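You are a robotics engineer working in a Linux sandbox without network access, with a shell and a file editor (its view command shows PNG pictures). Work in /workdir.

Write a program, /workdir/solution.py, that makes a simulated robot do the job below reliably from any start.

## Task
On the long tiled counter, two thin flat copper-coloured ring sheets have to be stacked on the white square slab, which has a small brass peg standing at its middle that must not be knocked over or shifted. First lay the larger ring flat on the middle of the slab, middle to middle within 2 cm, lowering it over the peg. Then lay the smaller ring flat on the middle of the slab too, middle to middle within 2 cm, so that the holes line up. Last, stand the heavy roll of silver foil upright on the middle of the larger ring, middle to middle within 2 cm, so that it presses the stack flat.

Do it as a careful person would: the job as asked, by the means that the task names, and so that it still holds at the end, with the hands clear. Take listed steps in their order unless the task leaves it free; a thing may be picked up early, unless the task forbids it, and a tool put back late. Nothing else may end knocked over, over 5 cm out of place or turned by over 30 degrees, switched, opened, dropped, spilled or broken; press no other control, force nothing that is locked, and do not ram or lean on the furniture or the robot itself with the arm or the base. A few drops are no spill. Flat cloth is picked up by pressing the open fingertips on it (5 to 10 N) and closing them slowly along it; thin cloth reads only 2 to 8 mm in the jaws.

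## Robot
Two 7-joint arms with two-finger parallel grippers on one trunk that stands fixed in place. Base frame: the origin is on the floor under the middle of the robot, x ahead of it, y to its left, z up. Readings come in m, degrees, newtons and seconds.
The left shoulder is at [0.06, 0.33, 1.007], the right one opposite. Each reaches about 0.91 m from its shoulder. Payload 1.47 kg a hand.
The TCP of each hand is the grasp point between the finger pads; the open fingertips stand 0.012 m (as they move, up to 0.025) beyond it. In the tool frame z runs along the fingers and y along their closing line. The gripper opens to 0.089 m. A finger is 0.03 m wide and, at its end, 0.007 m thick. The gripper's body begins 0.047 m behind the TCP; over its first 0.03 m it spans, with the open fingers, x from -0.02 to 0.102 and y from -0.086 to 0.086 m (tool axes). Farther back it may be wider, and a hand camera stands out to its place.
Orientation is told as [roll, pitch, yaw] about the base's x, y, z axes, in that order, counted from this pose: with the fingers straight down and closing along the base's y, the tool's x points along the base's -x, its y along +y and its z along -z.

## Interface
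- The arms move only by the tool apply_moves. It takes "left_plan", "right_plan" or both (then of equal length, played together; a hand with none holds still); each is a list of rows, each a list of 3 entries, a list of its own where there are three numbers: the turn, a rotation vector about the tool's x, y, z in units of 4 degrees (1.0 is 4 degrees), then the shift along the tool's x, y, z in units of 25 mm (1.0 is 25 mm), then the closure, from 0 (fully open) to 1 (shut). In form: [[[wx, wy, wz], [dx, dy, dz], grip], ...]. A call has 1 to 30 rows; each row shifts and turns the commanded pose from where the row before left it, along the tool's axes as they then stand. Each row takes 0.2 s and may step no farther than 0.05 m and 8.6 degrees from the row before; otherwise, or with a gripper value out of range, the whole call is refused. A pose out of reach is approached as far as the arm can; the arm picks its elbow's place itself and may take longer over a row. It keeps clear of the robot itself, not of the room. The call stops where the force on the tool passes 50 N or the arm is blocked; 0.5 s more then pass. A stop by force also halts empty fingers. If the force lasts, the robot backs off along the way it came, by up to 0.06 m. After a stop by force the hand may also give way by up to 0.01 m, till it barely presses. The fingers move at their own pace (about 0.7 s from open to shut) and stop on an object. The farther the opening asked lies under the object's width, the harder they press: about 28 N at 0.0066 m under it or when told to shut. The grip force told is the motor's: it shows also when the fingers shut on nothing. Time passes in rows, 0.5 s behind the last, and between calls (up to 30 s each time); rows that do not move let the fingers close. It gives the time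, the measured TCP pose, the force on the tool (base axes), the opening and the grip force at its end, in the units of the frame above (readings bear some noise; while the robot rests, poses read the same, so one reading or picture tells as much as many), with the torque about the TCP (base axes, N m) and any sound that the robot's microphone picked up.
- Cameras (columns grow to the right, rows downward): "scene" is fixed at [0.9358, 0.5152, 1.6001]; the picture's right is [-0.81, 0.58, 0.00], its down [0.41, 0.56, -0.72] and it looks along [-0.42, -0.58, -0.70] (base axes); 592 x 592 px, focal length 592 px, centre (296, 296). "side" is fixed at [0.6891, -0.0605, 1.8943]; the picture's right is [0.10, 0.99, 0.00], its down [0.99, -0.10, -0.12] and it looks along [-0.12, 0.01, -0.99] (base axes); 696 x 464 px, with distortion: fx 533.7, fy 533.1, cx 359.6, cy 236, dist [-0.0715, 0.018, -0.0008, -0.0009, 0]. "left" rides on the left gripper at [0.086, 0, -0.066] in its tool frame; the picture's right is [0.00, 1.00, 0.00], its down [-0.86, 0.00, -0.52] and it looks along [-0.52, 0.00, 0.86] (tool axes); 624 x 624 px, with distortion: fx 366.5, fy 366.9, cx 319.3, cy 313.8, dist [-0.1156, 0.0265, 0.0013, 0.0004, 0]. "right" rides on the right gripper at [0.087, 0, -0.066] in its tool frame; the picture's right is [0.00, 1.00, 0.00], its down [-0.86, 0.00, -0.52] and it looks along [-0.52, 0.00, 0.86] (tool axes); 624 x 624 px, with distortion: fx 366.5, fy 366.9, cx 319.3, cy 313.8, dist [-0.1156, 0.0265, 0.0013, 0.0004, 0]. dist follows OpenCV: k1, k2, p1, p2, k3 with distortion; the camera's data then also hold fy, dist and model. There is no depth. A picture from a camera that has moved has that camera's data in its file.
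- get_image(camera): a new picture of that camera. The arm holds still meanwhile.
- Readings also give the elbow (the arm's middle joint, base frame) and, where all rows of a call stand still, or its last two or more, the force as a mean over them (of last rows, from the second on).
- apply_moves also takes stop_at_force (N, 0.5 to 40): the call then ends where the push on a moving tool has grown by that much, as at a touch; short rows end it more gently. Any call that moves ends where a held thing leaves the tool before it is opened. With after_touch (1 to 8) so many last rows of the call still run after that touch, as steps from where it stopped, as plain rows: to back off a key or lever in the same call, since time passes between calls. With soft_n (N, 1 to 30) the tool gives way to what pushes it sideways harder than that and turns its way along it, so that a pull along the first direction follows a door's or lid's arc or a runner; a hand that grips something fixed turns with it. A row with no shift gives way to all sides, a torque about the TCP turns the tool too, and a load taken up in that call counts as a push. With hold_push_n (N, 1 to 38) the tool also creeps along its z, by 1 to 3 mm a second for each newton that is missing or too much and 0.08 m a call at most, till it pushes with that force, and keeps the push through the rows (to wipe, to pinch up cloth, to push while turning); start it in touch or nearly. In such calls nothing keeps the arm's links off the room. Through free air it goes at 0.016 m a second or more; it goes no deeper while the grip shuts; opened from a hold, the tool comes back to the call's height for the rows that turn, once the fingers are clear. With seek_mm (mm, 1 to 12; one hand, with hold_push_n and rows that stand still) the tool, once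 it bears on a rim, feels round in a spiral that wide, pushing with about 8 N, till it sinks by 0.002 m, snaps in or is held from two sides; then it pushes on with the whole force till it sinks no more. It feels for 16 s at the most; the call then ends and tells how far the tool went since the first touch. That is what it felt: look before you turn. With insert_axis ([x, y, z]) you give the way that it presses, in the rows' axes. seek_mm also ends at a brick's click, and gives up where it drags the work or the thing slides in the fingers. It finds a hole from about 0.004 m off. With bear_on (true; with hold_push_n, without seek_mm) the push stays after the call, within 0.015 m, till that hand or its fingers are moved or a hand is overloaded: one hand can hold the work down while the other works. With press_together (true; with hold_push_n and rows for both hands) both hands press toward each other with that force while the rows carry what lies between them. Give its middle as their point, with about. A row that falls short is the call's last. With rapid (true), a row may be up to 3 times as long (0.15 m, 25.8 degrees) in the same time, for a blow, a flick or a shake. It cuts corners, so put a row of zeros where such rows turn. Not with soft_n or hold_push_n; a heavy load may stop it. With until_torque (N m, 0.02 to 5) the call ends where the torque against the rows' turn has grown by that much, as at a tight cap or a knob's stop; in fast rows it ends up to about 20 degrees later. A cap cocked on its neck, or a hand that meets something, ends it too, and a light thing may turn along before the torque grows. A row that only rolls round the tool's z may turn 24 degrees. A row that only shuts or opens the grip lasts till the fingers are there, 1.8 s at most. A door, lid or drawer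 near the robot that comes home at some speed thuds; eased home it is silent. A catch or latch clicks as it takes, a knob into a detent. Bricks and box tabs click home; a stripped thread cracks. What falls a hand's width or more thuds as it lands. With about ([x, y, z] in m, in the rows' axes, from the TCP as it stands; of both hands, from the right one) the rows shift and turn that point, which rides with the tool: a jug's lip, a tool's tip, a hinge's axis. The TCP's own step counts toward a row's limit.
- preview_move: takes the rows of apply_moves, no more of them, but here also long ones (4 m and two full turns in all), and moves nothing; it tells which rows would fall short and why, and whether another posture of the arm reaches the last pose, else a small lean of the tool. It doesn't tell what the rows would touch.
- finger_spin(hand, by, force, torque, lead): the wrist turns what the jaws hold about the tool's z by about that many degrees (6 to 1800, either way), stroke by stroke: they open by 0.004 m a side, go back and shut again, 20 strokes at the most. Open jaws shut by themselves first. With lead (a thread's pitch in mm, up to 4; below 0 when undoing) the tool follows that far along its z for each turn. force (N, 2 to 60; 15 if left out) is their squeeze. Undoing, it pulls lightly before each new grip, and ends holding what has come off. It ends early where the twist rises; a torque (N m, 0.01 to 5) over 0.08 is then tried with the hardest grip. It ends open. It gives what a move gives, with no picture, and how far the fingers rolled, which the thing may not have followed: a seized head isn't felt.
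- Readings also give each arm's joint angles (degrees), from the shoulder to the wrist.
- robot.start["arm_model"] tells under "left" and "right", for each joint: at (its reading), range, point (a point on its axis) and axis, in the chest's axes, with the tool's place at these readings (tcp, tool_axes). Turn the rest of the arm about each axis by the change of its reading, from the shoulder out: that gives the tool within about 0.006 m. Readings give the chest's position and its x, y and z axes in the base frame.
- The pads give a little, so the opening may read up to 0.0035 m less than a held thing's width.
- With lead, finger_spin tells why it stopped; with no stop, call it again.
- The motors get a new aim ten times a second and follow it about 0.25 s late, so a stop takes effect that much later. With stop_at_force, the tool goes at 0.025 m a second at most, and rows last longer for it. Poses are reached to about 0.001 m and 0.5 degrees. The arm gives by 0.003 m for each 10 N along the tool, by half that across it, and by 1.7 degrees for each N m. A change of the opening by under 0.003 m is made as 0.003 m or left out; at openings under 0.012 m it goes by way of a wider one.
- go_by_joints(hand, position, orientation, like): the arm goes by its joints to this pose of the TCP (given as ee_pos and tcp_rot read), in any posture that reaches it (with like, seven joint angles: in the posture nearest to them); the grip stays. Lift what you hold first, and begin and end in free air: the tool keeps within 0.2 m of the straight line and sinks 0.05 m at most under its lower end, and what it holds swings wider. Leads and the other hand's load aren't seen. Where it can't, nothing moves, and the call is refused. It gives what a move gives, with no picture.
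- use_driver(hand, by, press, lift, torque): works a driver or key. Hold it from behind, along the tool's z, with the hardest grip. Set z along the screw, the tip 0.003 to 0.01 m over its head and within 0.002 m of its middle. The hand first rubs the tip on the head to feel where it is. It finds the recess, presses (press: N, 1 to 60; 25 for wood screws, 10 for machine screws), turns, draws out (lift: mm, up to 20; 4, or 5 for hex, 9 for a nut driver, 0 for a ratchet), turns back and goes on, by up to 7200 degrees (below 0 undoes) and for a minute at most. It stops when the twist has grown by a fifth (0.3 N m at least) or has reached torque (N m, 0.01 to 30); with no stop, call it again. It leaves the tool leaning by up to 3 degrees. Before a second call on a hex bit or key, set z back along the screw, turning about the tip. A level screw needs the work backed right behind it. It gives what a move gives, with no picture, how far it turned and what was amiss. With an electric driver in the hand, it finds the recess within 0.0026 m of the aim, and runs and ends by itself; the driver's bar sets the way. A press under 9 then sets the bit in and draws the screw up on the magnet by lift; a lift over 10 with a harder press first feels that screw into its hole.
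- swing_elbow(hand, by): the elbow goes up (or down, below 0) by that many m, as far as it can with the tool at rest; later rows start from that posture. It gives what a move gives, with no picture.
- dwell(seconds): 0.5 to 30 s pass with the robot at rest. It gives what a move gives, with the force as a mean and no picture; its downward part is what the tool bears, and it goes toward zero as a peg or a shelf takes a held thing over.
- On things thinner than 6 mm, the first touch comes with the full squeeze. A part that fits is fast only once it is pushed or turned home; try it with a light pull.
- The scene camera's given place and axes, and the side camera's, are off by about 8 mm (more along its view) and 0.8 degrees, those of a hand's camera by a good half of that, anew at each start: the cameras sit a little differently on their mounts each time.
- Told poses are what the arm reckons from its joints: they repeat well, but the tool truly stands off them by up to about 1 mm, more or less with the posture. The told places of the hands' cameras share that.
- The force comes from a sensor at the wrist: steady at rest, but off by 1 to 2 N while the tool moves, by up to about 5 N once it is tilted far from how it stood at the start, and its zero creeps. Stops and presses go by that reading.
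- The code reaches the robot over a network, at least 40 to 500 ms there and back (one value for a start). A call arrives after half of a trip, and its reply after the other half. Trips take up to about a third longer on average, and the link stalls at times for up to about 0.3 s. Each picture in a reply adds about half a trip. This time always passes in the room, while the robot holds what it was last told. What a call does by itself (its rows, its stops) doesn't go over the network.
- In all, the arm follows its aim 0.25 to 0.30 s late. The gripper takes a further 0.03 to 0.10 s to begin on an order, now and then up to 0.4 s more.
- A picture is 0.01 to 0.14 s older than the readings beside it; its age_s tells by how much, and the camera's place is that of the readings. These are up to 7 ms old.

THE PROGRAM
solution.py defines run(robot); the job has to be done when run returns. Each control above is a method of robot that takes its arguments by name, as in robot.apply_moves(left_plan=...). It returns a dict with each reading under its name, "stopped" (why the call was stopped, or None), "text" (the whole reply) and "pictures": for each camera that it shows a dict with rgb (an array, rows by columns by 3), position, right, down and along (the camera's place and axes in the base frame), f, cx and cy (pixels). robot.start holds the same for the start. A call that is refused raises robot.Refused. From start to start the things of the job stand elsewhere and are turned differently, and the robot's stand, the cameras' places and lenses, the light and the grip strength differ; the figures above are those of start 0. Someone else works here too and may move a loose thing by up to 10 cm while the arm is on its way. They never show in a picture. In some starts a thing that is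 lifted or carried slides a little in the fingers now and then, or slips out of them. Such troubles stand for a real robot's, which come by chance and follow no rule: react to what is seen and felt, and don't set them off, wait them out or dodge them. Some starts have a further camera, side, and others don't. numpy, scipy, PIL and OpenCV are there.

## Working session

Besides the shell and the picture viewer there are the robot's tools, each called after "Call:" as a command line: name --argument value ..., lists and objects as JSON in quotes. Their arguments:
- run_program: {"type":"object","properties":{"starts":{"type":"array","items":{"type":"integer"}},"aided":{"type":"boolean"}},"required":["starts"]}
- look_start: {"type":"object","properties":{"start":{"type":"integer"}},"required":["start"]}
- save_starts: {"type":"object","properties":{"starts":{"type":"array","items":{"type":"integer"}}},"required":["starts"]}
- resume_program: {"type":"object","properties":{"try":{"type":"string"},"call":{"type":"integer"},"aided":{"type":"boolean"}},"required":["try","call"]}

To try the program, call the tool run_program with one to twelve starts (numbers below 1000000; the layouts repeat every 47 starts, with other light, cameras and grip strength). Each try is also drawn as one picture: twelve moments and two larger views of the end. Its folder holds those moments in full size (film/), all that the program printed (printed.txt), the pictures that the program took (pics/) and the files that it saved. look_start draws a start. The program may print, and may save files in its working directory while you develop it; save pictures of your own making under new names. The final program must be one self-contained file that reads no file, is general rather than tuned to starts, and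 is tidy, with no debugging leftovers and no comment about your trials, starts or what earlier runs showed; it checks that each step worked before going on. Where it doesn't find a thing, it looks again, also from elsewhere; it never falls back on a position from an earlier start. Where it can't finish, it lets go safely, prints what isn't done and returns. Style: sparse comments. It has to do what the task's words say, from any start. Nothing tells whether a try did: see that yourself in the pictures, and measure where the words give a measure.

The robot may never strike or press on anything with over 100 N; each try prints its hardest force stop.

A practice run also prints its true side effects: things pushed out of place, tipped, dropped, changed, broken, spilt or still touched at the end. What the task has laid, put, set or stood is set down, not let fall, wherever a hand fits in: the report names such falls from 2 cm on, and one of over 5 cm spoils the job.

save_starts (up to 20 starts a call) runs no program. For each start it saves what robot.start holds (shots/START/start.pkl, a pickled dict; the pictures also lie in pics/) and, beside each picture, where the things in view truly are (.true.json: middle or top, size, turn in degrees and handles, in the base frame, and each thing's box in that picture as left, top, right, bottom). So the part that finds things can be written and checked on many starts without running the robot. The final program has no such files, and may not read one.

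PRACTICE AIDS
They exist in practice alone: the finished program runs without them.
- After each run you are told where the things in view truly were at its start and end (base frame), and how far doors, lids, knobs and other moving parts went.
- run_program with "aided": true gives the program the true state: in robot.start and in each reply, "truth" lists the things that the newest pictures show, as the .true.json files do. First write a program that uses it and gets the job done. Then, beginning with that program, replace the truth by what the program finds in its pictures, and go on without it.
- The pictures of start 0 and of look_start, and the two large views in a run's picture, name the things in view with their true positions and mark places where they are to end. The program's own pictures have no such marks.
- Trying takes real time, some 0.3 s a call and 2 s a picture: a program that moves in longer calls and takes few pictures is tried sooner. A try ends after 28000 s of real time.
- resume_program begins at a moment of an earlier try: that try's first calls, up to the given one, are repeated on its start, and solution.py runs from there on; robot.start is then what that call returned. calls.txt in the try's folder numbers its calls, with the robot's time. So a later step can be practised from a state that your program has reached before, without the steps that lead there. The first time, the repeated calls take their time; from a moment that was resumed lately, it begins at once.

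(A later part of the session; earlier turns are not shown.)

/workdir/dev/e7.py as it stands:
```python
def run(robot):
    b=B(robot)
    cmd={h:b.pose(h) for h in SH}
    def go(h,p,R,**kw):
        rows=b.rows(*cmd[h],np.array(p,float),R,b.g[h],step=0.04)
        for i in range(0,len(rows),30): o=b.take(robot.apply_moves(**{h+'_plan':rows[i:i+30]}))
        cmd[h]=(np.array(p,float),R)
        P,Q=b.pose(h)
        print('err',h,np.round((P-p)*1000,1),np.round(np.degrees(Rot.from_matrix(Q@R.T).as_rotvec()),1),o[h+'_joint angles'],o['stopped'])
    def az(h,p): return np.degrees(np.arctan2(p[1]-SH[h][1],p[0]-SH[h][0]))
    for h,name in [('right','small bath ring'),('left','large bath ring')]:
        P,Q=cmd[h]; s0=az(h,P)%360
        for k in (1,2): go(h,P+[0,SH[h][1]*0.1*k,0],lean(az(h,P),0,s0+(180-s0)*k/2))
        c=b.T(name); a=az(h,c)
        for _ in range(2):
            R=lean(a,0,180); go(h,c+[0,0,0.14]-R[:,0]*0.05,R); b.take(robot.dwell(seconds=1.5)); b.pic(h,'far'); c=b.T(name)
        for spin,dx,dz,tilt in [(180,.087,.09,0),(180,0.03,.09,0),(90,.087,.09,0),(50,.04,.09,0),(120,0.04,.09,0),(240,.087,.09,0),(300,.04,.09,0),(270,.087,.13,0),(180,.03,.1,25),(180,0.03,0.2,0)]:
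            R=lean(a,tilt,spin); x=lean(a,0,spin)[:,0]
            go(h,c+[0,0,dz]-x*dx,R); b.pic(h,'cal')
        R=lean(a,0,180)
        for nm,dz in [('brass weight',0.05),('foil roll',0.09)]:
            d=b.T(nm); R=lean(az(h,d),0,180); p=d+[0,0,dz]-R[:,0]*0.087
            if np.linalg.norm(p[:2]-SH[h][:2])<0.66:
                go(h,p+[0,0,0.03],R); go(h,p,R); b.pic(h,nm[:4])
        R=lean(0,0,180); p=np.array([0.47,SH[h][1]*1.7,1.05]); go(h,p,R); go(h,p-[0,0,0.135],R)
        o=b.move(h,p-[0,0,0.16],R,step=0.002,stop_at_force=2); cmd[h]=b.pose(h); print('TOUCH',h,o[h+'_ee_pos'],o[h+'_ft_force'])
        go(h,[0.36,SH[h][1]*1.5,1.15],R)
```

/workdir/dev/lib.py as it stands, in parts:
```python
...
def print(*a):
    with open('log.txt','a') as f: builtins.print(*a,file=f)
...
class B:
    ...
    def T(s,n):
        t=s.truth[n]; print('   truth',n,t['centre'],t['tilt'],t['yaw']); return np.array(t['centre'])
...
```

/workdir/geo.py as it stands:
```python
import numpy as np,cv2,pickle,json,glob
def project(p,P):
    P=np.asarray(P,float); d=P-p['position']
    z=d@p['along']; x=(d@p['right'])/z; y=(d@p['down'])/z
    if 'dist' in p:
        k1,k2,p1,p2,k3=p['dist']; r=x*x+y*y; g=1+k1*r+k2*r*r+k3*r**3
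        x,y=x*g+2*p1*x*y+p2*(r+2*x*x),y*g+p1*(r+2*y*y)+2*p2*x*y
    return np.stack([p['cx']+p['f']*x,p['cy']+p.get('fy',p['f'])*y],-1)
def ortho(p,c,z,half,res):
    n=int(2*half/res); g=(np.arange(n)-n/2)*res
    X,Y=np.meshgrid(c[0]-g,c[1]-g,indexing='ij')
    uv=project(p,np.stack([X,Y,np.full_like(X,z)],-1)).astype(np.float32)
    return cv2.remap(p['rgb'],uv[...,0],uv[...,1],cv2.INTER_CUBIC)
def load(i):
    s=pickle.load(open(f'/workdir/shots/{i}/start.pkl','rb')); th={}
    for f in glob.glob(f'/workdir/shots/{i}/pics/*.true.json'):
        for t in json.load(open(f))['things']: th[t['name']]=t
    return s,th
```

View /tmp/a.png

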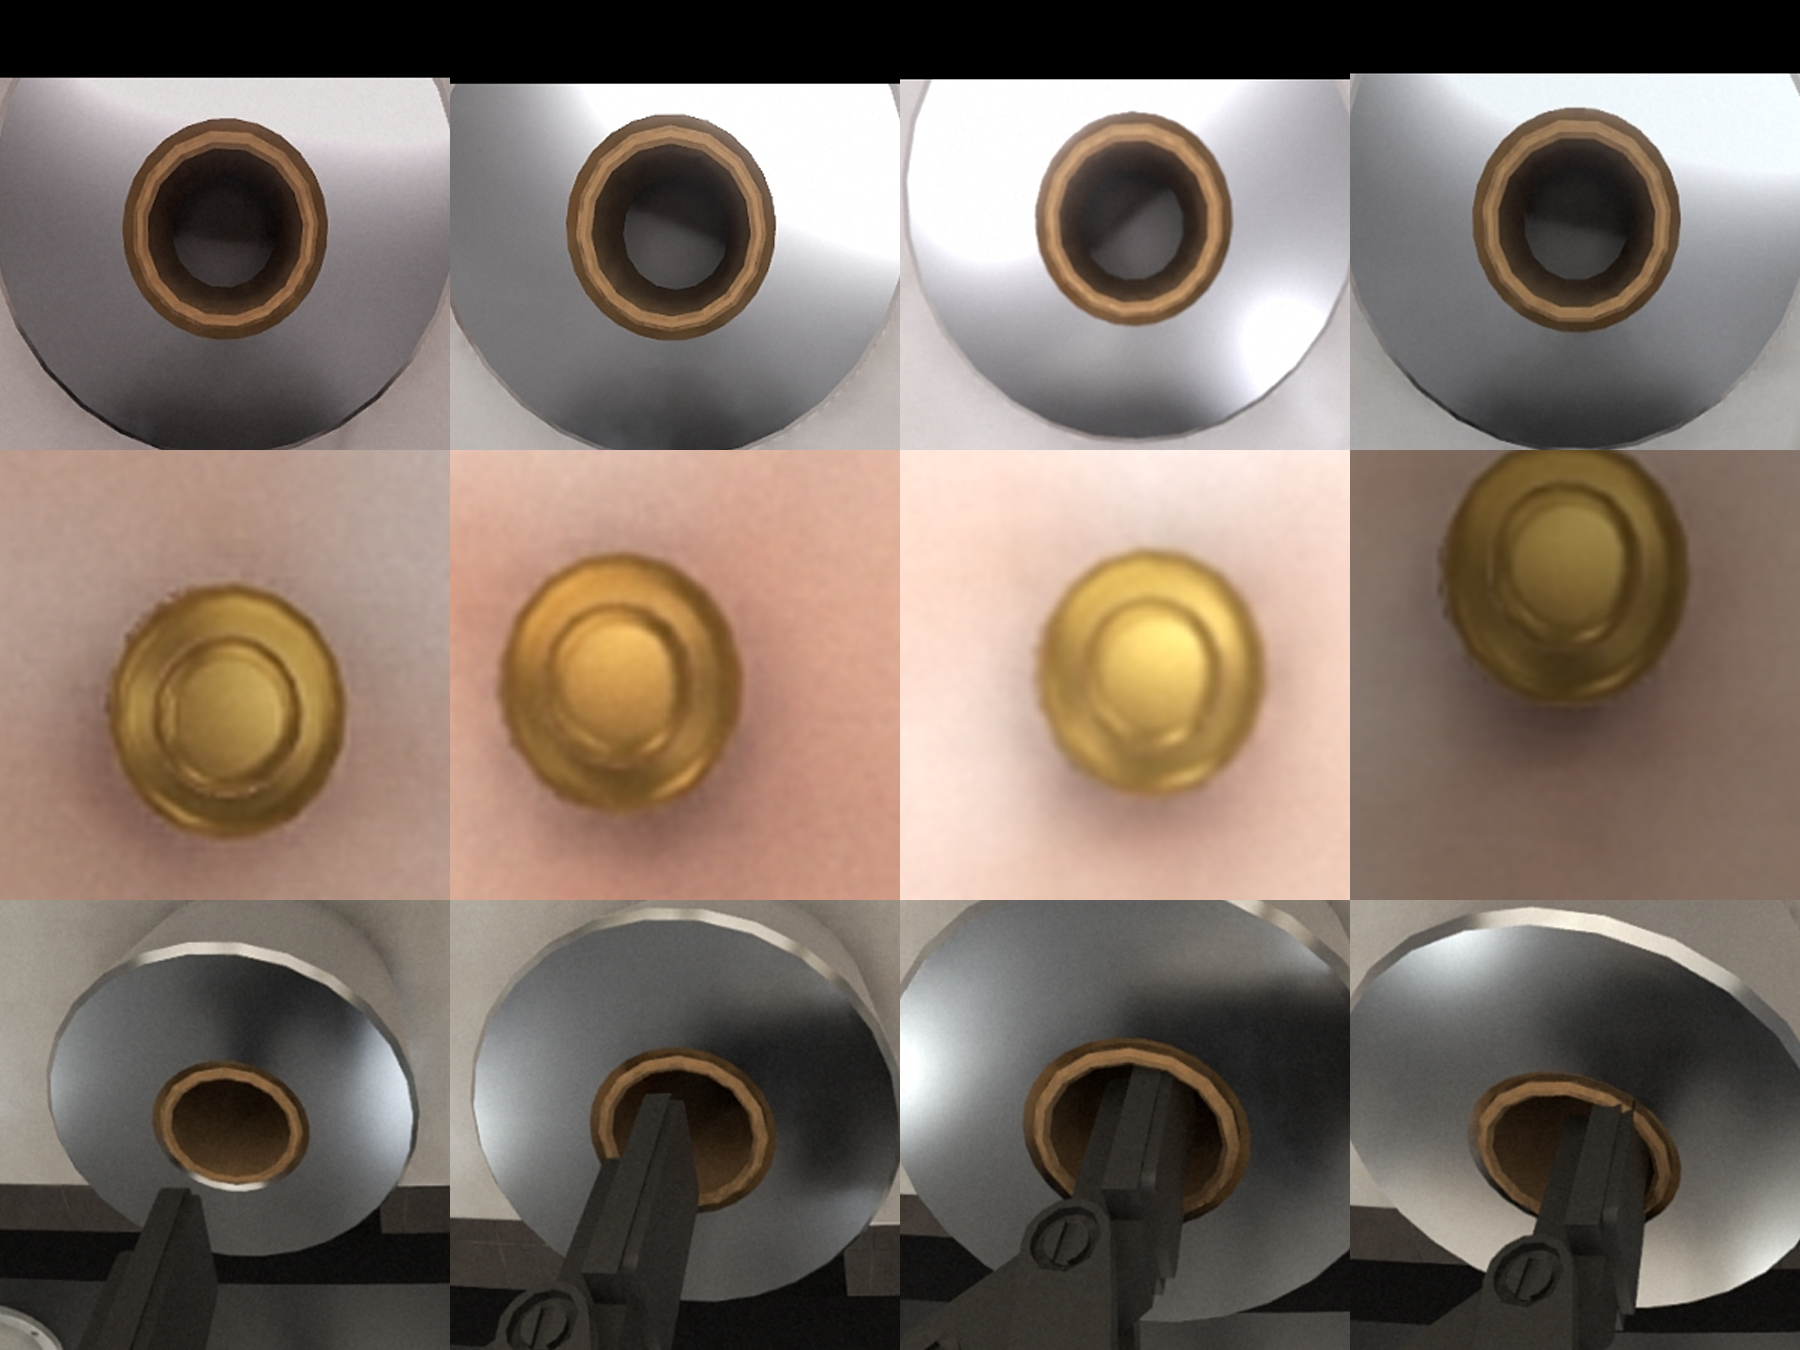

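```bash
mkdir -p /workdir/src && cd /workdir && cat > src/a_vision.py <<'EOF'
"""Stack two copper rings and a roll of foil over the peg on the slab."""
from collections import namedtuple

import cv2
import numpy as np
from scipy.ndimage import gaussian_filter1d, map_coordinates
from scipy.optimize import least_squares
from scipy.spatial.transform import Rotation

Part = namedtuple('Part', 'name outer inner height')
LARGE = Part('large ring', 0.0497, 0.026, 0.003)
SMALL = Part('small ring', 0.0357, 0.010, 0.003)
ROLL = Part('foil roll', 0.050, 0.0175, 0.065)
PEG = Part('peg', 0.007, 0.0, 0.021)
SLAB_HALF = np.array([0.13, 0.10])
SLAB_HEIGHT = 0.012

UP = np.array([0.0, 0.0, 1.0])
DOWN = np.diag([-1.0, 1.0, -1.0])
OPEN = 0.089

# A part's place: the middle of its top face and that face's normal.
Place = namedtuple('Place', 'top normal')


class Trouble(Exception):
    pass


def norm(v):
    return np.linalg.norm(v, axis=-1)


def unit(v):
    return np.asarray(v, float) / max(norm(v), 1e-9)


def heading(degrees):
    return np.array([np.cos(np.radians(degrees)), np.sin(np.radians(degrees)), 0.0])


def bearing(v):
    return np.degrees(np.arctan2(v[1], v[0]))


def flat(v):
    return np.array([v[0], v[1], 0.0])


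def at_height(v, z):
    return np.array([v[0], v[1], z])


def tilt_of(normal):
    return np.degrees(np.arccos(np.clip(normal[2], -1, 1)))


def axes_of(normal):
    axis = np.cross(UP, normal)
    return Rotation.from_rotvec(unit(axis) * np.radians(tilt_of(normal))).as_matrix()


def circle(count):
    angle = np.arange(count) * 2 * np.pi / count
    return np.column_stack([np.cos(angle), np.sin(angle), 0 * angle])


# ---------------------------------------------------------------- seeing

class View:
    def __init__(self, picture):
        rgb = np.asarray(picture['rgb'], np.float32)
        self.position = np.array(picture['position'], float)
        self.axes = np.column_stack([picture['right'], picture['down'], picture['along']])
        self.focal = np.array([picture['f'], picture.get('fy', picture['f'])], float)
        self.middle = np.array([picture['cx'], picture['cy']], float)
        self.dist = np.array(picture.get('dist', np.zeros(5)), float)
        grey = rgb.mean(axis=2)
        low, high = np.percentile(grey, [55, 90])
        white = np.median(rgb[(grey >= low) & (grey <= high)], axis=0)
        red, green, blue = np.moveaxis(rgb / white, 2, 0)
        self.grey = (red + green + blue) / 3
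        self.blue = blue
        self.brown = red - blue
        self.warm = (red - blue) / (red + blue + 0.1)
        self.yellow = (green - blue - 0.6 * (red - green)) / (self.grey + 0.05)

    def pixels(self, local):
        depth = np.where(local[..., 2] > 0.01, local[..., 2], np.nan)
        x, y = local[..., 0] / depth, local[..., 1] / depth
        k1, k2, p1, p2, k3 = self.dist
        r = x * x + y * y
        gain = np.where(r < 3, 1 + r * (k1 + r * (k2 + r * k3)), np.nan)
        bent = [x * gain + 2 * p1 * x * y + p2 * (r + 2 * x * x), y * gain + 2 * p2 * x * y + p1 * (r + 2 * y * y)]
        return np.nan_to_num(self.middle + self.focal * np.stack(bent, -1), nan=-99)

    def project(self, points):
        return self.pixels((points - self.position) @ self.axes)

    def sample(self, layer, points):
        return read(layer, self.project(points))


def read(layer, pixels):
    return map_coordinates(layer, [pixels[..., 1], pixels[..., 0]], order=1, cval=np.nan)


def peaks(profiles, border):
    """Place and worth of each row's highest point, between its samples."""
    rows = np.arange(len(profiles))
    values = np.nan_to_num(profiles)
    best = values[:, border:-border].argmax(axis=1) + border
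    before, top, after = (values[rows, best + k] for k in (-1, 0, 1))
    good = (top > before) & (top >= after) & np.isfinite(profiles).all(axis=1)
    return best, 0.5 * (before - after) / np.minimum(before - 2 * top + after, -1e-9), good


def finger_outline():
    """Points on the open fingers' outline as the hand camera sees it, with the way out of the finger."""
    edges = [((-11, 0, 9.6), (11, 0, 9.6), (0, 0, 1)), ((-14, 0, 6), (-14, 0, -20), (-1, 0, 0)),
             ((16, 2.3, 8.9), (16, 5.7, 8.9), (0, 0, 1)), ((16, 7, 7), (16, 7, -5), (0, 1, 0)),
             ((16, 8.2, -10), (16, 8.2, -27), (0, 1, 0))]
    points = np.vstack([np.linspace(a, b, 10) for a, b, _ in edges]) / 1000 + [0, 0.0444, 0]
    out = np.repeat([o for _, _, o in edges], 10, axis=0)
    return np.vstack([points, points * [1, -1, 1]]), np.vstack([out, out * [1, -1, 1]])


def fit_mount(view, position, axes):
    """The hand camera's true place in the tool frame, from where it sees the open fingers."""
    points, out = finger_outline()

    def seen(x, where):
        return view.pixels((where - position - x[:3]) @ (Rotation.from_rotvec(x[3:]).as_matrix() @ axes))

    light = np.log(cv2.GaussianBlur(view.grey, (0, 0), 0.8) + 0.1)
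    centre = seen(np.zeros(6), points)
    along = seen(np.zeros(6), points + np.cross(out, UP + [1, 1, 0]) * 0) - centre
    tangent = np.gradient(centre.reshape(-1, 10, 2), axis=1).reshape(-1, 2) + along
    across = tangent[:, ::-1] * [1, -1] / norm(tangent)[:, None]
    across *= np.sign(((seen(np.zeros(6), points + out * 0.001) - centre) * across).sum(axis=1))[:, None]
    steps = np.arange(-0.0105, 0.011, 0.0015)
    shifts = np.stack(np.meshgrid(steps, steps, steps), -1).reshape(-1, 1, 3)
    pixels = view.pixels((points - position - shifts) @ axes)
    contrast = np.nan_to_num(read(light, pixels + 4 * across) - read(light, pixels - 4 * across))
    x = np.r_[shifts[contrast.mean(axis=1).argmax(), 0], 0, 0, 0]
    for reach in (8, 5):
        steps = np.arange(-reach, reach + 0.1, 0.5)
        centre = seen(x, points)
        profiles = read(view.grey, centre[:, None] + steps[:, None] * across[:, None])
        slope = gaussian_filter1d(profiles, 1.5, axis=1, order=1)
        best, fraction, good = peaks(slope, 2)
        good &= np.nan_to_num(slope).max(axis=1) > 0.03
        edge = centre + (steps[best] + 0.5 * fraction)[:, None] * across

        def misses(x):
            off = ((seen(x, points) - edge) * across).sum(axis=1)[good]
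            return np.r_[off, x[:3] / 0.004, x[3:] / 0.003]

        x = least_squares(misses, x, loss='soft_l1', f_scale=0.7, x_scale=0.001).x
    if (abs(misses(x)[:-6]) < 1).sum() < 0.6 * len(points):
        return None
    return position + x[:3], Rotation.from_rotvec(x[3:]).as_matrix() @ axes


def band_mean(layer, known, inner, outer, step):
    size = int(outer / step) + 1
    radius = np.hypot(*np.mgrid[-size:size + 1, -size:size + 1]) * step
    kernel = np.clip((outer - radius) / step + 0.5, 0, 1) * (np.clip((radius - inner) / step + 0.5, 0, 1) if inner else 1)
    kernel = (kernel / kernel.sum()).astype(np.float32)
    return cv2.filter2D(np.where(known, layer, 0).astype(np.float32), -1, kernel, borderType=cv2.BORDER_CONSTANT)


def spot(view, part, centre, half, step=0.002, normal=UP):
    """The likeliest middle of a part on a plane, and how well it matches, up to 1."""
    a, b = np.mgrid[-half[0]:half[0]:step, -half[1]:half[1]:step]
    grid = centre + np.stack([a, b, 0 * a], -1) @ axes_of(normal).T
    pixels = view.project(grid)
    warm = read(view.warm, pixels)
    known = np.isfinite(warm)
    copper = np.clip((warm - 0.10) / 0.12, 0, 1)

    def mean(layer, inner, outer):
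        return band_mean(layer, known, inner, outer, step)

    if part is PEG:
        brass = np.clip((read(view.yellow, pixels) - 0.1) / 0.2, 0, 1) * copper
        bright = np.clip(read(view.grey, pixels) / 0.6, 0, 1)
        score = mean(brass, 0, 0.007) * mean(bright, 0.018, 0.024) - 2 * mean(brass, 0.018, 0.034)
    elif part is ROLL:
        dark = np.clip((0.55 - read(view.grey, pixels)) / 0.2, 0, 1)
        score = mean(copper, 0.016, 0.020) * mean(dark, 0, 0.012) - mean(copper, 0.026, 0.040)
    else:
        bright = np.clip((read(view.grey, pixels) - 0.2) / 0.15, 0, 1)
        score = (mean(copper * bright, part.inner + 0.003, part.outer - 0.003)
                 - 0.7 * mean(copper, max(0, part.inner - 0.012), part.inner - 0.003)
                 - mean(copper, part.outer + 0.003, part.outer + 0.010))
    best = np.unravel_index(score.argmax(), score.shape)
    return grid[best], float(score[best])


def trace(view, part, place, reach):
    """Sight lines that graze a part's rims, each with its rim's radius and depth under the top."""
    spokes = circle(90) @ axes_of(place.normal).T
    steps = np.arange(-reach - 0.002, reach + 0.002, 0.00025)
    rows, found = np.arange(len(spokes)), []
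    for radius, out in [(part.inner, 1)] if part is ROLL else [(part.outer, 1), (part.inner, -1)]:
        wall_shows = ((view.position - place.top - radius * spokes) * spokes).sum(axis=1) * out > 0
        depth = np.where(wall_shows & (part is not ROLL), part.height, 0)
        rim = place.top - depth[:, None] * place.normal
        pixels = view.project(rim[:, None] + spokes[:, None] * (radius + out * steps)[:, None])
        warm = read(view.warm, pixels)
        if part is ROLL:
            brown = gaussian_filter1d(read(view.brown, pixels), 3, axis=1)
            best, fraction, good = peaks(brown, 8)
            good &= (warm[rows, best] > 0.2) & (brown[rows, best] > 1.1 * brown[rows, best - 8])
        else:
            blue = read(view.blue, pixels)
            best, fraction, good = peaks(gaussian_filter1d(blue, 2, axis=1, order=1), 8)
            good &= (warm[rows, best - 8] > 0.15) & (blue[rows, best + 8] > 1.25 * blue[rows, best - 8])
            good &= warm[rows, best + 8] < warm[rows, best - 8] - 0.08
        points = rim + spokes * (radius + out * (steps[best] + 0.00025 * fraction))[:, None]
        found.append(np.column_stack([points - view.position, 0 * depth + radius, depth])[good])
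    return np.vstack(found), len(found) * len(spokes)


def fit_part(view, part, guess, freedom=3, reach=0.006):
    """Fit a ring or the roll's core: 2 keeps it in its plane, 3 frees its height, 5 its tilt too."""
    place = guess
    for span in (reach, 0.003, 0.002):
        lines, count = trace(view, part, place, span)
        if len(lines) < 0.25 * count:
            return None
        frame = axes_of(place.normal)

        def moved(x):
            x = np.r_[x, np.zeros(5 - len(x))]
            return Place(place.top + frame @ x[:3], unit(frame @ [x[3] * 20, x[4] * 20, 1]))

        def misses(x):
            top, normal = moved(x)
            far = ((top - view.position) @ normal - lines[:, 4]) / (lines[:, :3] @ normal)
            hit = view.position + lines[:, :3] * far[:, None] + lines[:, 4:] * normal
            return np.r_[norm(hit - top) - lines[:, 3], 0.01 * x]

        fit = least_squares(misses, np.zeros(freedom), loss='cauchy', f_scale=0.0005, x_scale=0.001)
        place = moved(fit.x)
    return place if (abs(fit.fun[:-freedom]) < 0.0007).sum() > 0.33 * count else None


def fit_peg(view, top):
    """Move a model of the peg until its outline covers the brass in the picture."""
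    rim = circle(24)
    model = np.vstack([rim * PEG.outer - UP * PEG.height, rim * PEG.outer - UP * 0.007, rim * 0.0038 - UP * 0.001])

    def outline(top):
        shape = cv2.moments(cv2.convexHull(view.project(top + model).astype(np.float32)))
        return np.array([shape['m10'], shape['m01']]) / max(shape['m00'], 1e-6), shape['m00']

    middle, area = outline(top)
    yellow = cv2.GaussianBlur(view.yellow, (0, 0), 0.7)
    near = np.hypot(*(np.indices(yellow.shape)[::-1] - middle[:, None, None])) < 1.3 * np.sqrt(area)
    if area < 30 or near.sum() < 3 * area:
        return None
    level = np.percentile(yellow[near], 92)
    count, labels, stats, _ = cv2.connectedComponentsWithStats((near & (yellow > 0.45 * level)).astype(np.uint8))
    if count < 2 or level < 0.2:
        return None
    blob = np.argwhere(labels == 1 + stats[1:, cv2.CC_STAT_AREA].argmax())[:, ::-1]
    shape = cv2.moments(cv2.convexHull(blob.astype(np.float32)))
    if not 0.75 < shape['m00'] / area < 1.25:
        return None
    target = np.array([shape['m10'], shape['m01']]) / shape['m00']
    fit = least_squares(lambda x: outline(top + flat(x) / 1000)[0] - target, np.ones(2), diff_step=0.1)
    return top + flat(fit.x) / 1000


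def slab_turn(views, middle):
    """The bearing of the slab's long side, from the edges that the pictures show round its middle."""
    along = np.linspace(-0.9, 0.9, 19)[:, None, None]
    across = np.arange(-0.02, 0.021, 0.002)[None, :, None]

    def contrast(view, turn):
        total = 0
        for side in range(4):
            out, way = heading(turn + 90 * side), heading(turn + 90 * side + 90)
            points = middle + out * (SLAB_HALF[side % 2] + across) + way * SLAB_HALF[1 - side % 2] * along
            step = -np.diff(view.sample(view.grey, points), axis=1)
            total += np.clip(np.nan_to_num(step), -0.04, 0.04).mean(axis=0).max()
        return total

    return max(range(0, 180, 2), key=lambda turn: sum(contrast(view, turn) for view in views))
EOF
cat > dev/t1.py <<'EOF'
import sys,time,pickle,glob; sys.path[:0]=['/workdir','/workdir/src']
from a_vision import *
from geo import load
def tool(rd,h): return np.array(rd[h+'_ee_pos']),Rotation.from_euler('xyz',rd[h+'_tcp_rot'],degrees=True).as_matrix()@DOWN
def mount(s,h):
    v=View(s['pictures'][h]); P,R=tool(s,h)
    return fit_mount(v,R.T@(v.position-P),R.T@v.axes)
def hview(p,rd,h,m):
    v=View(p); P,R=tool(rd,h); v.position=P+R@m[0]; v.axes=R@m[1]; return v
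NM={LARGE:'large bath ring',SMALL:'small bath ring',ROLL:'foil roll',PEG:'brass weight'}
ZT={LARGE:.893,SMALL:.893,ROLL:.955,PEG:.923}
if __name__=='__main__':
  for st in (4,22,31):
    s,_=load(st)
    for h in('right','left'):
        t=time.time(); m=mount(s,h); print(st,h,np.round(m[0]*1000,1),round(time.time()-t,2))
        for f in sorted(glob.glob(f'runs/013_start{st}/p*_{h}_*.pkl')):
            p,rd=pickle.load(open(f,'rb')); v=hview(p,rd,h,m); T={t['name']:t for t in rd['truth']}; line=f[-14:]
            for part in NM:
                if NM[part] not in T: continue
                c=at_height(T[NM[part]]['centre'],ZT[part])
                if part is PEG:
                    q=fit_peg(v,c+[0.003,-0.002,0]); line+=f' peg {None if q is None else np.round((q-c)*1000,1)[:2]}'
                else:
                    q=fit_part(v,part,Place(c+[0.002,-0.002,0.001],UP),5); q3=fit_part(v,part,Place(c+[0.002,-0.002,0.001],UP),3)
                    line+=f' {part.name[:5]} {None if q3 is None else np.round((q3.top-c)*1000,1)} t{None if q is None else round(tilt_of(q.normal),1)}'
            print('   ',line)
EOF
python3 dev/t1.py
```

```text
4 right [ 87.8  -0.6 -67.3] 0.14
    _right_far.pkl large None tNone small [-0.4 -0.   0.8] t1.6 foil  None tNone peg None
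    _right_far.pkl large None tNone small [-0.4 -0.   0.8] t1.6 foil  None tNone peg None
    _right_cal.pkl large None tNone small [-0.5  0.3  0.8] t1.5 foil  None tNone peg None
    _right_cal.pkl large None tNone small [-0.1  0.6  0.9] t0.8 foil  None tNone peg None
    _right_cal.pkl large None tNone small [-0.7 -0.3  0.5] t0.4 foil  [ 1.1 -3.4 -1.4] t0.5 peg None
    _right_cal.pkl large None tNone small [-0.5 -0.4  0.6] t0.5 foil  None tNone peg None
    _right_cal.pkl large None tNone small [-0.5  0.   0.3] t1.1 foil  [ 1.4 -5.5 -1.8] t0.8 peg None
    _right_cal.pkl large None tNone small [-0.3 -0.1  0.2] t1.8 foil  None tNone peg None
    _right_cal.pkl large [-0.1  1.6 -0.2] t0.1 small [-0.8 -0.4  0.1] t1.3 foil  None tNone peg None
    _right_cal.pkl large None tNone small [-0.5 -0.2  0.3] t3.9 foil  None tNone peg None
    _right_cal.pkl large None tNone small [-0.8 -0.1  0.5] t2.2 foil  None tNone peg None
    _right_cal.pkl large None tNone small [-0.8  0.4  0.8] t1.4 foil  [-0.3 -3.1 -3.9] t0.8 peg None
    right_foil.pkl large None tNone small [-0.4  0.6  0.7] t0.5 foil  [0.2 0.  0.1] t4.6 peg None
4 left [ 83.5  -0.5 -65.8] 0.09
    3_left_far.pkl large [-1.7  0.2 -0.2] t0.7 small None tNone foil  None tNone peg None
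    4_left_far.pkl large [-1.7  0.2 -0.2] t0.7 small None tNone foil  None tNone peg None
    5_left_cal.pkl large [-1.1  0.2 -0.8] t0.7 small None tNone foil  None tNone peg None
    6_left_cal.pkl large [-0.7  0.3  0.6] t0.2 small None tNone foil  None tNone peg None
    7_left_cal.pkl large [ 0.1 -0.8 -0.9] t0.6 small None tNone foil  None tNone peg None
    8_left_cal.pkl large [ 1.  -0.9  0.5] t0.2 small None tNone foil  None tNone peg [ 6.6 -9.3]
    9_left_cal.pkl large [-0.6 -0.5  0.1] t0.2 small None tNone foil  None tNone peg None
    0_left_cal.pkl large [-0.4  1.3 -1. ] t0.4 small None tNone foil  None tNone peg None
    1_left_cal.pkl large [0.6 1.3 0.1] t0.3 small None tNone foil  None tNone peg None
    2_left_cal.pkl large [ 0.5  2.  -1.3] t0.6 small None tNone foil  None tNone peg None
    3_left_cal.pkl large [-1.7  0.5  0.3] t0.6 small None tNone foil  None tNone peg None
    4_left_cal.pkl large [-2.6  0.9 -0. ] t0.4 small None tNone foil  None tNone peg None
    _left_bras.pkl large None t2.7 small None tNone foil  None tNone peg [-0.6  0.6]
22 right [ 87.3   0.6 -68.5] 0.07
    _right_far.pkl large None tNone small [-0.5 -1.2  0.5] t1.3 foil  None tNone peg None
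    _right_far.pkl large None tNone small [-0.2 -1.1  0.5] t1.4 foil  None tNone peg None
    _right_cal.pkl large None tNone small [-0.5 -0.9  0.1] t1.2 foil  None tNone peg None
    _right_cal.pkl large None tNone small [-0.  -1.1  0.3] t0.5 foil  None tNone peg None
    _right_cal.pkl large None tNone small [-0.6 -1.4  0.6] t0.4 foil  [ 1.  -4.8 -1.3] t0.7 peg None
    _right_cal.pkl large None tNone small [-0.5 -1.4  0.3] t0.4 foil  [ 1.9 -5.5 -1.2] t1.0 peg None
    _right_cal.pkl large None tNone small [-0.8 -1.2 -0.4] t1.1 foil  [ 0.2 -6.3 -2. ] t0.7 peg None
    _right_cal.pkl large None tNone small [-0.  -1.7  0. ] t1.7 foil  None tNone peg None
    _right_cal.pkl large None t1.4 small [ 0.2 -1.4  0.9] t1.4 foil  None tNone peg None
    _right_cal.pkl large None tNone small [ 0.  -1.3  1.2] t1.9 foil  None tNone peg None
    _right_cal.pkl large None tNone small [-0.7 -1.   0.5] t1.9 foil  None tNone peg None
    _right_cal.pkl large None tNone small [ 0.  -1.   0.7] t1.5 foil  [-0.1 -4.6 -3.7] t0.9 peg None
    right_bras.pkl large None tNone small [-3.2 -4.  -1.9] t0.1 foil  None tNone peg [ 0.  -1.5]
    right_foil.pkl large None tNone small [-0.4 -0.9 -0.5] t1.5 foil  [ 0.1 -1.3 -0.8] t3.6 peg None
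22 left [ 86.8   1.  -65.8] 0.08
    4_left_far.pkl large [-1.1 -1.  -0. ] t1.3 small None tNone foil  None tNone peg None
    5_left_far.pkl large [-1.1 -1.  -0. ] t1.2 small None tNone foil  None tNone peg None
    6_left_cal.pkl large [-0.5 -0.6 -0.1] t1.3 small None tNone foil  None tNone peg None
    7_left_cal.pkl large [-0.7 -0.9  0.1] t0.6 small None tNone foil  None tNone peg None
    8_left_cal.pkl large [-0.3 -1.  -1. ] t0.9 small [-2.1 -9.4 -1.6] t0.6 foil  None tNone peg [ 0.3 -2.6]
    9_left_cal.pkl large [ 0.1 -1.   0.3] t0.6 small None tNone foil  None tNone peg [ 1.  -3.1]
    0_left_cal.pkl large [-0.3 -1.4  0.1] t0.9 small [-2.3 -6.9  1.9] t0.5 foil  None tNone peg [-1.6 -5.5]
    1_left_cal.pkl large [-0.3 -1.1 -0.4] t0.8 small None tNone foil  None tNone peg None
    2_left_cal.pkl large [ 0.1  0.1 -0.3] t0.8 small None tNone foil  None tNone peg None
    3_left_cal.pkl large [-0.5 -0.4 -0.7] t0.3 small None tNone foil  None tNone peg None
    4_left_cal.pkl large [-1.4 -0.8  0.1] t1.7 small None tNone foil  None tNone peg None
    5_left_cal.pkl large [-1.1 -1.1  0.3] t1.2 small None tNone foil  None tNone peg [-1.2 -3.5]
    _left_bras.pkl large None tNone small None tNone foil  None tNone peg [-0.2  0.2]
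31 right [ 87.5   1.5 -65.4] 0.08
    _right_far.pkl large None tNone small [ 0.4 -0.2  0.3] t1.5 foil  None tNone peg None
    _right_far.pkl large None tNone small [ 0.4 -0.2  0.3] t1.5 foil  None tNone peg None
    _right_cal.pkl large None tNone small [0.1 0.2 0.1] t1.6 foil  None tNone peg None
    _right_cal.pkl large None tNone small [ 0.2 -0.1  0.1] t0.8 foil  None tNone peg None
    _right_cal.pkl large None tNone small [-0.1 -0.3  0.4] t0.8 foil  [ 2.7 -3.2 -1.4] t0.1 peg None
    _right_cal.pkl large None tNone small [0.1 0.2 0. ] t0.6 foil  None tNone peg None
    _right_cal.pkl large None tNone small [ 0.2 -0.2  0.1] t1.1 foil  [ 2.8 -3.5 -0.8] t0.8 peg None
    _right_cal.pkl large None tNone small [ 0.2  0.1 -0.3] t1.5 foil  None tNone peg None
    _right_cal.pkl large [-1.3  0.3  1. ] t0.8 small [-0.  -0.1 -0.2] t1.1 foil  None tNone peg [-0.6  0. ]
    _right_cal.pkl large [-3.9  9.4 -5.5] t1.1 small [ 0.2 -0.   0.2] t1.5 foil  None tNone peg None
    _right_cal.pkl large None tNone small [ 0.1 -0.5  0.3] t2.2 foil  None tNone peg None
    _right_cal.pkl large None tNone small [0.5 0.  0.5] t1.2 foil  [ 2.1 -2.4 -2.9] t0.7 peg None
    right_foil.pkl large None tNone small [-0.9  0.4 -1.9] t0.1 foil  [ 0.5  0.1 -0.9] t6.8 peg None
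31 left [ 86.6  -2.4 -73.3] 0.08
    3_left_far.pkl large [-0.2  0.8 -0.6] t1.1 small None tNone foil  None tNone peg None
    4_left_far.pkl large [-0.2  0.8 -0.5] t1.1 small None tNone foil  None tNone peg None
    5_left_cal.pkl large [-0.3  0.1 -0.4] t1.0 small None tNone foil  None tNone peg None
    6_left_cal.pkl large [-0.5  0.7 -0.2] t0.3 small None tNone foil  None tNone peg None
    7_left_cal.pkl large [-0.6  0.9 -0.5] t0.8 small [-0.1 -1.6 -0.3] t0.7 foil  None tNone peg [-0.4  1. ]
    8_left_cal.pkl large [-0.7  0.7 -0.2] t0.9 small None tNone foil  None tNone peg None
    9_left_cal.pkl large [-0.6  1.  -0.5] t1.1 small None tNone foil  None tNone peg None
    0_left_cal.pkl large [-0.   0.5 -0.5] t2.4 small None tNone foil  None tNone peg None
    1_left_cal.pkl large [-0.5  0.5 -0.5] t1.3 small None tNone foil  None tNone peg None
    2_left_cal.pkl large [ 0.1  0.3 -0.3] t2.7 small None tNone foil  None tNone peg None
    3_left_cal.pkl large [-0.5  0.7 -0.2] t1.6 small None tNone foil  None tNone peg None
    4_left_cal.pkl large [-0.7  1.3 -0.4] t0.7 small None tNone foil  None tNone peg None
    _left_bras.pkl large None tNone small None tNone foil  None tNone peg [0.4 1.1]
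    _left_foil.pkl large None tNone small [ 0.4  2.2 -1.7] t0.6 foil  [ 1.   0.9 -1.8] t5.5 peg None
```

```bash
cd /workdir && cat > dev/t2.py <<'EOF'
from t1 import *
import multiprocessing as mp
cv2.setNumThreads(1)
def one(st):
    s,th=load(st); out=[]; views={}
    for c,p in s['pictures'].items():
        if c in('left','right'):
            m=mount(s,c)
            if m is None: out.append(f'NOMOUNT {st} {c}'); views[c]=View(p); continue
            views[c]=hview(p,s,c,m)
        else: views[c]=View(p)
    rec=[]
    t=time.time()
    for c,v in views.items():
        for part in NM:
            tr=at_height(th[NM[part]]['centre'],ZT[part]-(0.01 if part is PEG else 0))
            q,sc=spot(v,part,np.array([0.7,0,tr[2]]),(0.4,0.8),0.0025)
            uv=v.project(tr); inview=(uv>5).all() and uv[0]<v.grey.shape[1]-5 and uv[1]<v.grey.shape[0]-5
            z=None
            if part in(LARGE,SMALL) and sc>0.6:
                f=fit_part(v,part,Place(q,UP),3); z=None if f is None else f.top[2]-0.893
            rec.append((st,c,part.name,sc,norm(q-tr),inview,z))
    t=time.time()-t
    tr=at_height(th['brass weight']['centre'],0.902)
    return out,rec,slab_turn([views['scene']],tr+[0.005,-0.004,0]),slab_turn([v for c,v in views.items() if c!='side'],tr),t
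if __name__=='__main__':
    R=mp.Pool(2).map(one,range(47))
    for o in R:
        for l in o[0]: print(l)
    print([o[2:4] for o in R],R[0][4])
    rec=[r for o in R for r in o[1]]
    for n in [p.name for p in NM]:
        for c in('scene','side','left','right'):
            rr=[r for r in rec if r[1]==c and r[2]==n]
            good=sorted(round(r[3],2) for r in rr if r[4]<0.04); bad=sorted(((round(r[3],2),r[0]) for r in rr if r[4]>=0.04),reverse=True)
            z=[r[6] for r in rr if r[6] is not None]
            print(n,c,'good',len(good),good[:5],'bad',bad[:4],'maxerr',round(max([r[4] for r in rr if r[4]<0.04 and r[3]>0.4] or [0]),3),'z',len(z),np.round([np.mean(z),np.std(z)],3) if z else '')
EOF
python3 dev/t2.py
```

```text
NOMOUNT 30 left
[(0, 0), (0, 0), (0, 0), (0, 0), (2, 0), (0, 0), (0, 0), (0, 0), (0, 0), (0, 0), (2, 0), (0, 0), (0, 0), (0, 0), (0, 0), (0, 0), (0, 0), (0, 0), (178, 0), (0, 0), (0, 0), (0, 0), (0, 0), (0, 0), (0, 0), (0, 0), (0, 0), (0, 0), (0, 0), (0, 0), (0, 0), (0, 0), (0, 0), (0, 0), (0, 0), (0, 0), (2, 0), (0, 0), (0, 0), (0, 0), (90, 0), (178, 0), (0, 0), (0, 0), (0, 0), (0, 0), (0, 0)] 0.8298671245574951
large ring scene good 45 [0.97, 0.98, 0.99, 0.99, 0.99] bad [(0.99, 38), (0.99, 18)] maxerr 0.032 z 47 [-0.002  0.011]
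large ring side good 47 [0.99, 1.0, 1.0, 1.0, 1.0] bad [] maxerr 0.018 z 47 [0.    0.006]
large ring left good 43 [0.28, 0.38, 0.41, 0.41, 0.41] bad [(0.15, 46), (0.15, 39), (0.12, 15), (0.09, 6)] maxerr 0.021 z 34 [-0.     0.005]
large ring right good 33 [0.11, 0.13, 0.22, 0.25, 0.4] bad [(0.18, 27), (0.17, 41), (0.16, 45), (0.16, 8)] maxerr 0.027 z 18 [-0.003  0.007]
small ring scene good 47 [0.98, 0.99, 0.99, 0.99, 1.0] bad [] maxerr 0.037 z 47 [-0.007  0.011]
small ring side good 47 [1.0, 1.0, 1.0, 1.0, 1.0] bad [] maxerr 0.016 z 47 [0.004 0.008]
small ring left good 15 [0.2, 0.29, 0.41, 0.63, 0.82] bad [(0.42, 36), (0.41, 28), (0.4, 30), (0.39, 13)] maxerr 0.008 z 12 [-0.003  0.004]
small ring right good 47 [0.65, 0.75, 0.93, 0.95, 0.96] bad [] maxerr 0.019 z 44 [-0.002  0.005]
foil roll scene good 47 [0.34, 0.35, 0.42, 0.45, 0.45] bad [] maxerr 0.037 z 0 
foil roll side good 46 [0.04, 0.29, 0.38, 0.4, 0.42] bad [(0.01, 2)] maxerr 0.016 z 0 
foil roll left good 13 [0.2, 0.41, 0.45, 0.45, 0.52] bad [(0.35, 35), (0.31, 43), (0.29, 27), (0.24, 46)] maxerr 0.009 z 0 
foil roll right good 44 [0.05, 0.21, 0.3, 0.36, 0.38] bad [(0.15, 11), (0.12, 7), (0.08, 32)] maxerr 0.013 z 0 
peg scene good 46 [0.61, 0.62, 0.69, 0.69, 0.72] bad [(0.69, 18)] maxerr 0.037 z 0 
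peg side good 47 [0.36, 0.36, 0.43, 0.45, 0.47] bad [] maxerr 0.017 z 0 
peg left good 32 [0.3, 0.63, 0.65, 0.69, 0.69] bad [(0.24, 17), (0.2, 36), (0.2, 1), (0.17, 41)] maxerr 0.022 z 0 
peg right good 25 [0.5, 0.57, 0.64, 0.64, 0.65] bad [(0.41, 18), (0.4, 3), (0.39, 41), (0.37, 4)] maxerr 0.015 z 0 
```

```bash
cd /workdir && cat > dev/t3.py <<'EOF'
from t1 import *
ims=[]
def crop(p,c,H):
    v=View(p); uv=v.project(c); k=150/H
    return cv2.warpAffine(p['rgb'],np.array([[k,0,150-k*uv[0]],[0,k,150-k*uv[1]]]),(300,300),flags=cv2.INTER_CUBIC)[...,::-1].copy()
for st in range(47):
    s,th=load(st)
    for c in('scene','side','right'):
        p=s['pictures'][c]; tr=at_height(th['foil roll']['centre'],0.955)
        q,sc=spot(View(p),ROLL,tr,(0.08,0.08),0.0025)
        if sc<0.42:
            im=crop(p,tr,60); cv2.putText(im,f'{st} {c} {sc:.2f}',(5,20),0,0.7,(0,0,255),2); ims.append(im)
ims.append(cv2.resize(load(30)[0]['pictures']['left']['rgb'][...,::-1],(300,300)))
ims.append(cv2.resize(load(40)[0]['pictures']['scene']['rgb'][...,::-1],(300,300)))
while len(ims)%6: ims.append(ims[0]*0)
cv2.imwrite('/tmp/a.png',np.vstack([np.hstack(ims[i:i+6]) for i in range(0,len(ims),6)]))
EOF
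python3 dev/t3.py
```

```text
(no output)
```

View /tmp/a.png

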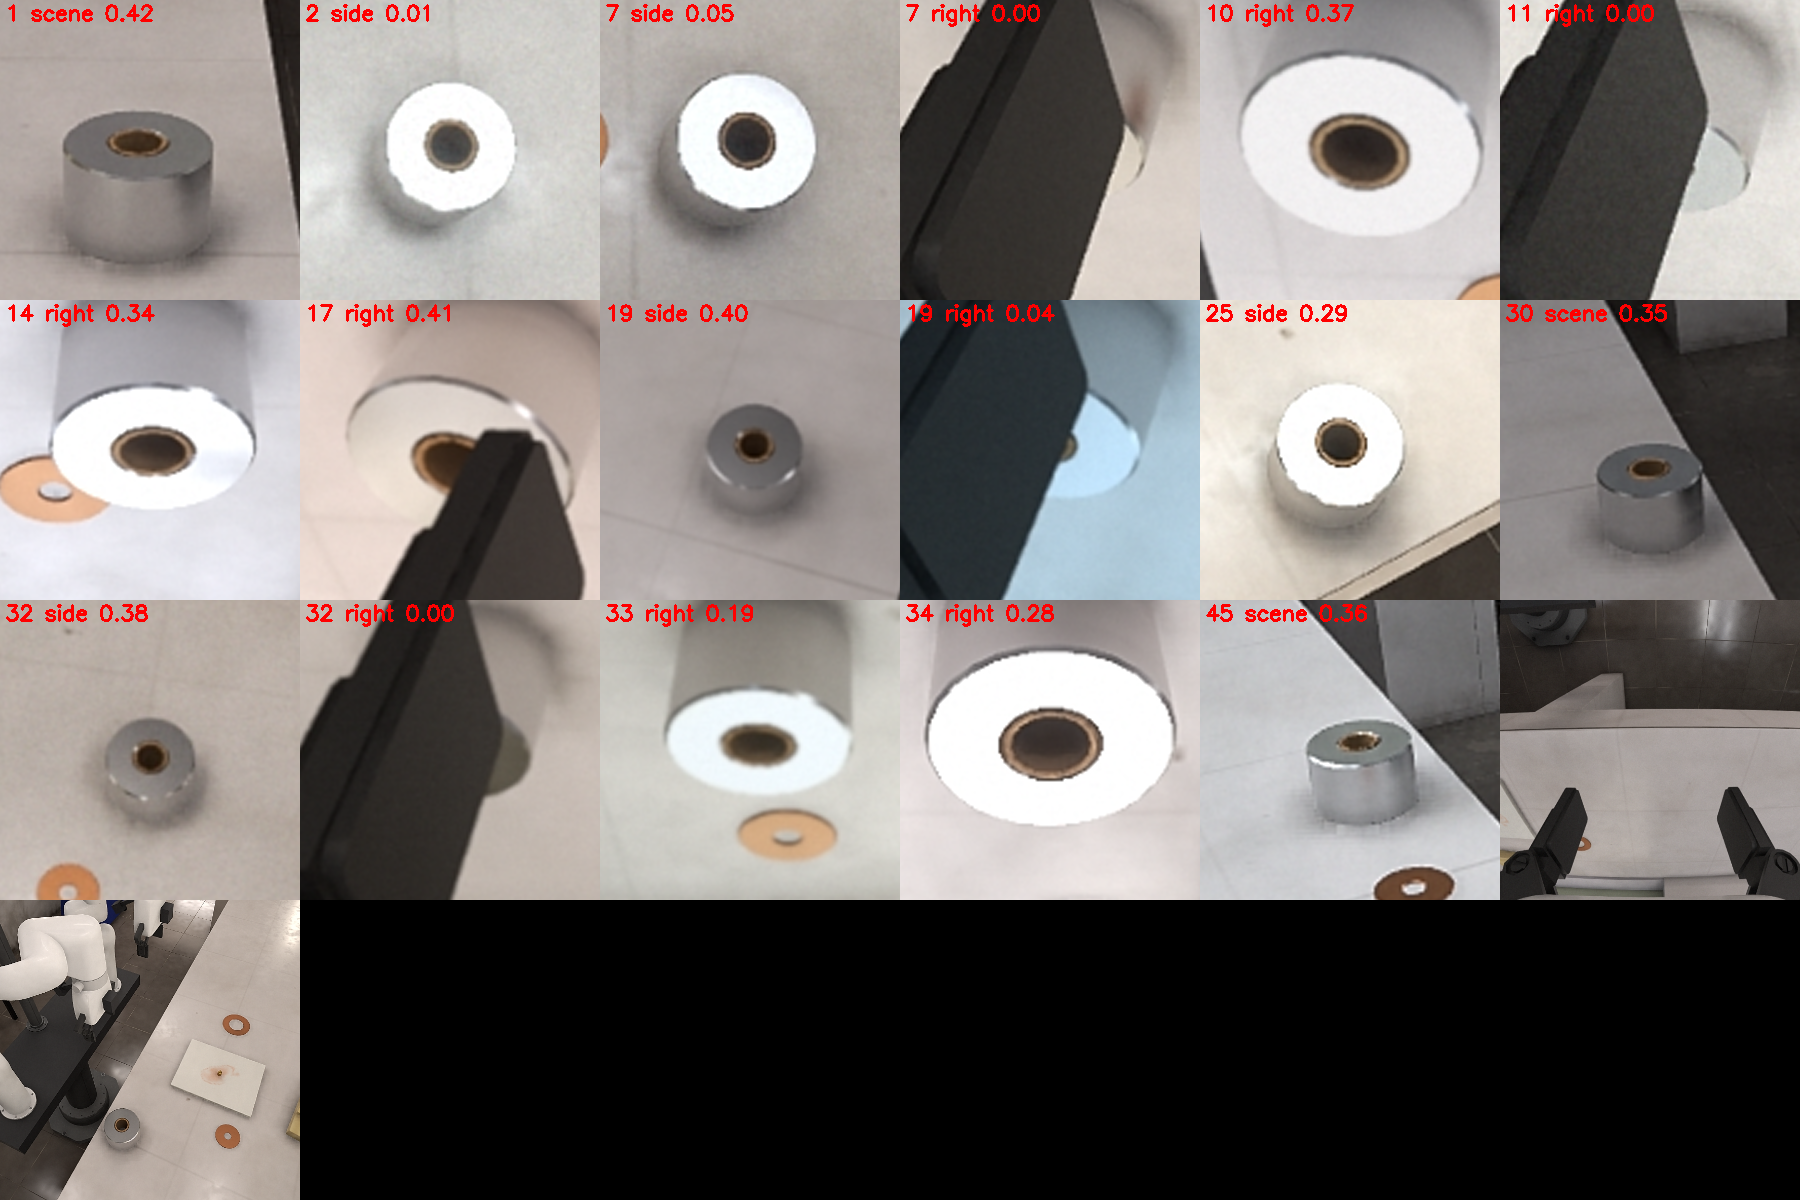

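```bash
cd /workdir && python3 - <<'EOF'
s=open('src/a_vision.py').read()
s=s.replace("""        dark = np.clip((0.55 - read(view.grey, pixels)) / 0.2, 0, 1)
        score = mean(copper, 0.016, 0.020) * mean(dark, 0, 0.012) - mean(copper, 0.026, 0.040)
""","""        card = np.clip((warm - 0.04) / 0.1, 0, 1)
        dark = np.clip((0.65 - read(view.grey, pixels)) / 0.2, 0, 1)
        plain = np.clip((read(view.grey, pixels) - 0.1) / 0.2, 0, 1) * (1 - card)
        score = mean(card, 0.015, 0.019) * mean(dark, 0, 0.012) * mean(plain, 0.026, 0.040) ** 2
""")
s=s.replace("""    along = seen(np.zeros(6), points + np.cross(out, UP + [1, 1, 0]) * 0) - centre
    tangent = np.gradient(centre.reshape(-1, 10, 2), axis=1).reshape(-1, 2) + along
""","""    tangent = np.gradient(centre.reshape(-1, 10, 2), axis=1).reshape(-1, 2)
""")
s=s.replace("    if (abs(misses(x)[:-6]) < 1).sum()","    if DEBUG: print(np.round(x*1000,1),good.sum(),(abs(misses(x)[:-6]) < 1).sum())\n    if (abs(misses(x)[:-6]) < 1).sum()").replace("OPEN = 0.089","OPEN = 0.089\nDEBUG=False")
open('src/a_vision.py','w').write(s)
EOF
cat > dev/t4.py <<'EOF'
from t1 import *
import a_vision; a_vision.DEBUG=True
for st in range(47):
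    s,_=load(st)
    for h in('left','right'): print(st,h,end=' '); mount(s,h)
EOF
python3 dev/t4.py | awk '{print $NF, $0}' | sort -n | head -12;  python3 dev/t2.py | grep -v ring
```

```text
37 30 left [-0.  0. -0. -0.  0. -0.] 100 37
69 19 right [  2.3   5.5  -8.6 -23.5  -0.3 -17.8] 100 69
85 11 left [ -6.5  -0.1   6.8   2.2 -31.2 -12.8] 100 85
86 28 right [ -3.4   4.2   5.4  -0.6  -6.8 -14.5] 100 86
86 33 left [ -2.2  -4.2  -1.9  14.4 -10.3   6.4] 100 86
86 37 right [-5.9 -4.4  5.5  1.9 -4.   6. ] 99 86
87 43 left [  0.1   3.3   0.7  -7.3  -2.7 -15.2] 100 87
88 12 left [ -4.9   3.3   6.8  -8.9 -15.8 -10.4] 100 88
88 14 left [-0.9 -4.   0.2 11.5 -1.3  2.6] 100 88
88 43 right [ 2.1 -5.3 -1.   9.3  0.2  9.1] 100 88
89 3 left [ -2.8   3.8   4.   -7.2 -11.7 -12.2] 100 89
89 38 right [ -5.1  -3.5   3.1   0.8 -17.8   9.4] 100 89
NOMOUNT 30 left
[(0, 0), (0, 0), (0, 0), (0, 0), (2, 0), (0, 0), (0, 0), (0, 0), (0, 0), (0, 0), (2, 0), (0, 0), (0, 0), (0, 0), (0, 0), (0, 0), (0, 0), (0, 0), (178, 0), (0, 0), (0, 0), (0, 0), (0, 0), (0, 0), (0, 0), (0, 0), (0, 0), (0, 0), (0, 0), (0, 0), (0, 0), (0, 0), (0, 0), (0, 0), (0, 0), (0, 0), (2, 0), (0, 0), (0, 0), (0, 0), (90, 0), (178, 0), (0, 0), (0, 0), (0, 0), (0, 0), (0, 0)] 0.90199875831604
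foil roll scene good 47 [0.85, 0.86, 0.89, 0.92, 0.92] bad [] maxerr 0.037 z 0 
foil roll side good 47 [0.32, 0.49, 0.84, 0.88, 0.89] bad [] maxerr 0.016 z 0 
foil roll left good 12 [0.33, 0.44, 0.51, 0.6, 0.84] bad [(0.3, 46), (0.28, 35), (0.28, 18), (0.27, 29)] maxerr 0.009 z 0 
foil roll right good 43 [0.36, 0.66, 0.68, 0.88, 0.92] bad [(0.28, 32), (0.24, 11), (0.23, 7), (0.12, 19)] maxerr 0.013 z 0 
peg scene good 46 [0.61, 0.62, 0.69, 0.69, 0.72] bad [(0.69, 18)] maxerr 0.037 z 0 
peg side good 47 [0.36, 0.36, 0.43, 0.45, 0.47] bad [] maxerr 0.017 z 0 
peg left good 32 [0.3, 0.63, 0.65, 0.69, 0.69] bad [(0.24, 17), (0.2, 36), (0.2, 1), (0.17, 41)] maxerr 0.022 z 0 
peg right good 25 [0.5, 0.57, 0.64, 0.64, 0.65] bad [(0.41, 18), (0.4, 3), (0.39, 41), (0.37, 4)] maxerr 0.015 z 0 
```

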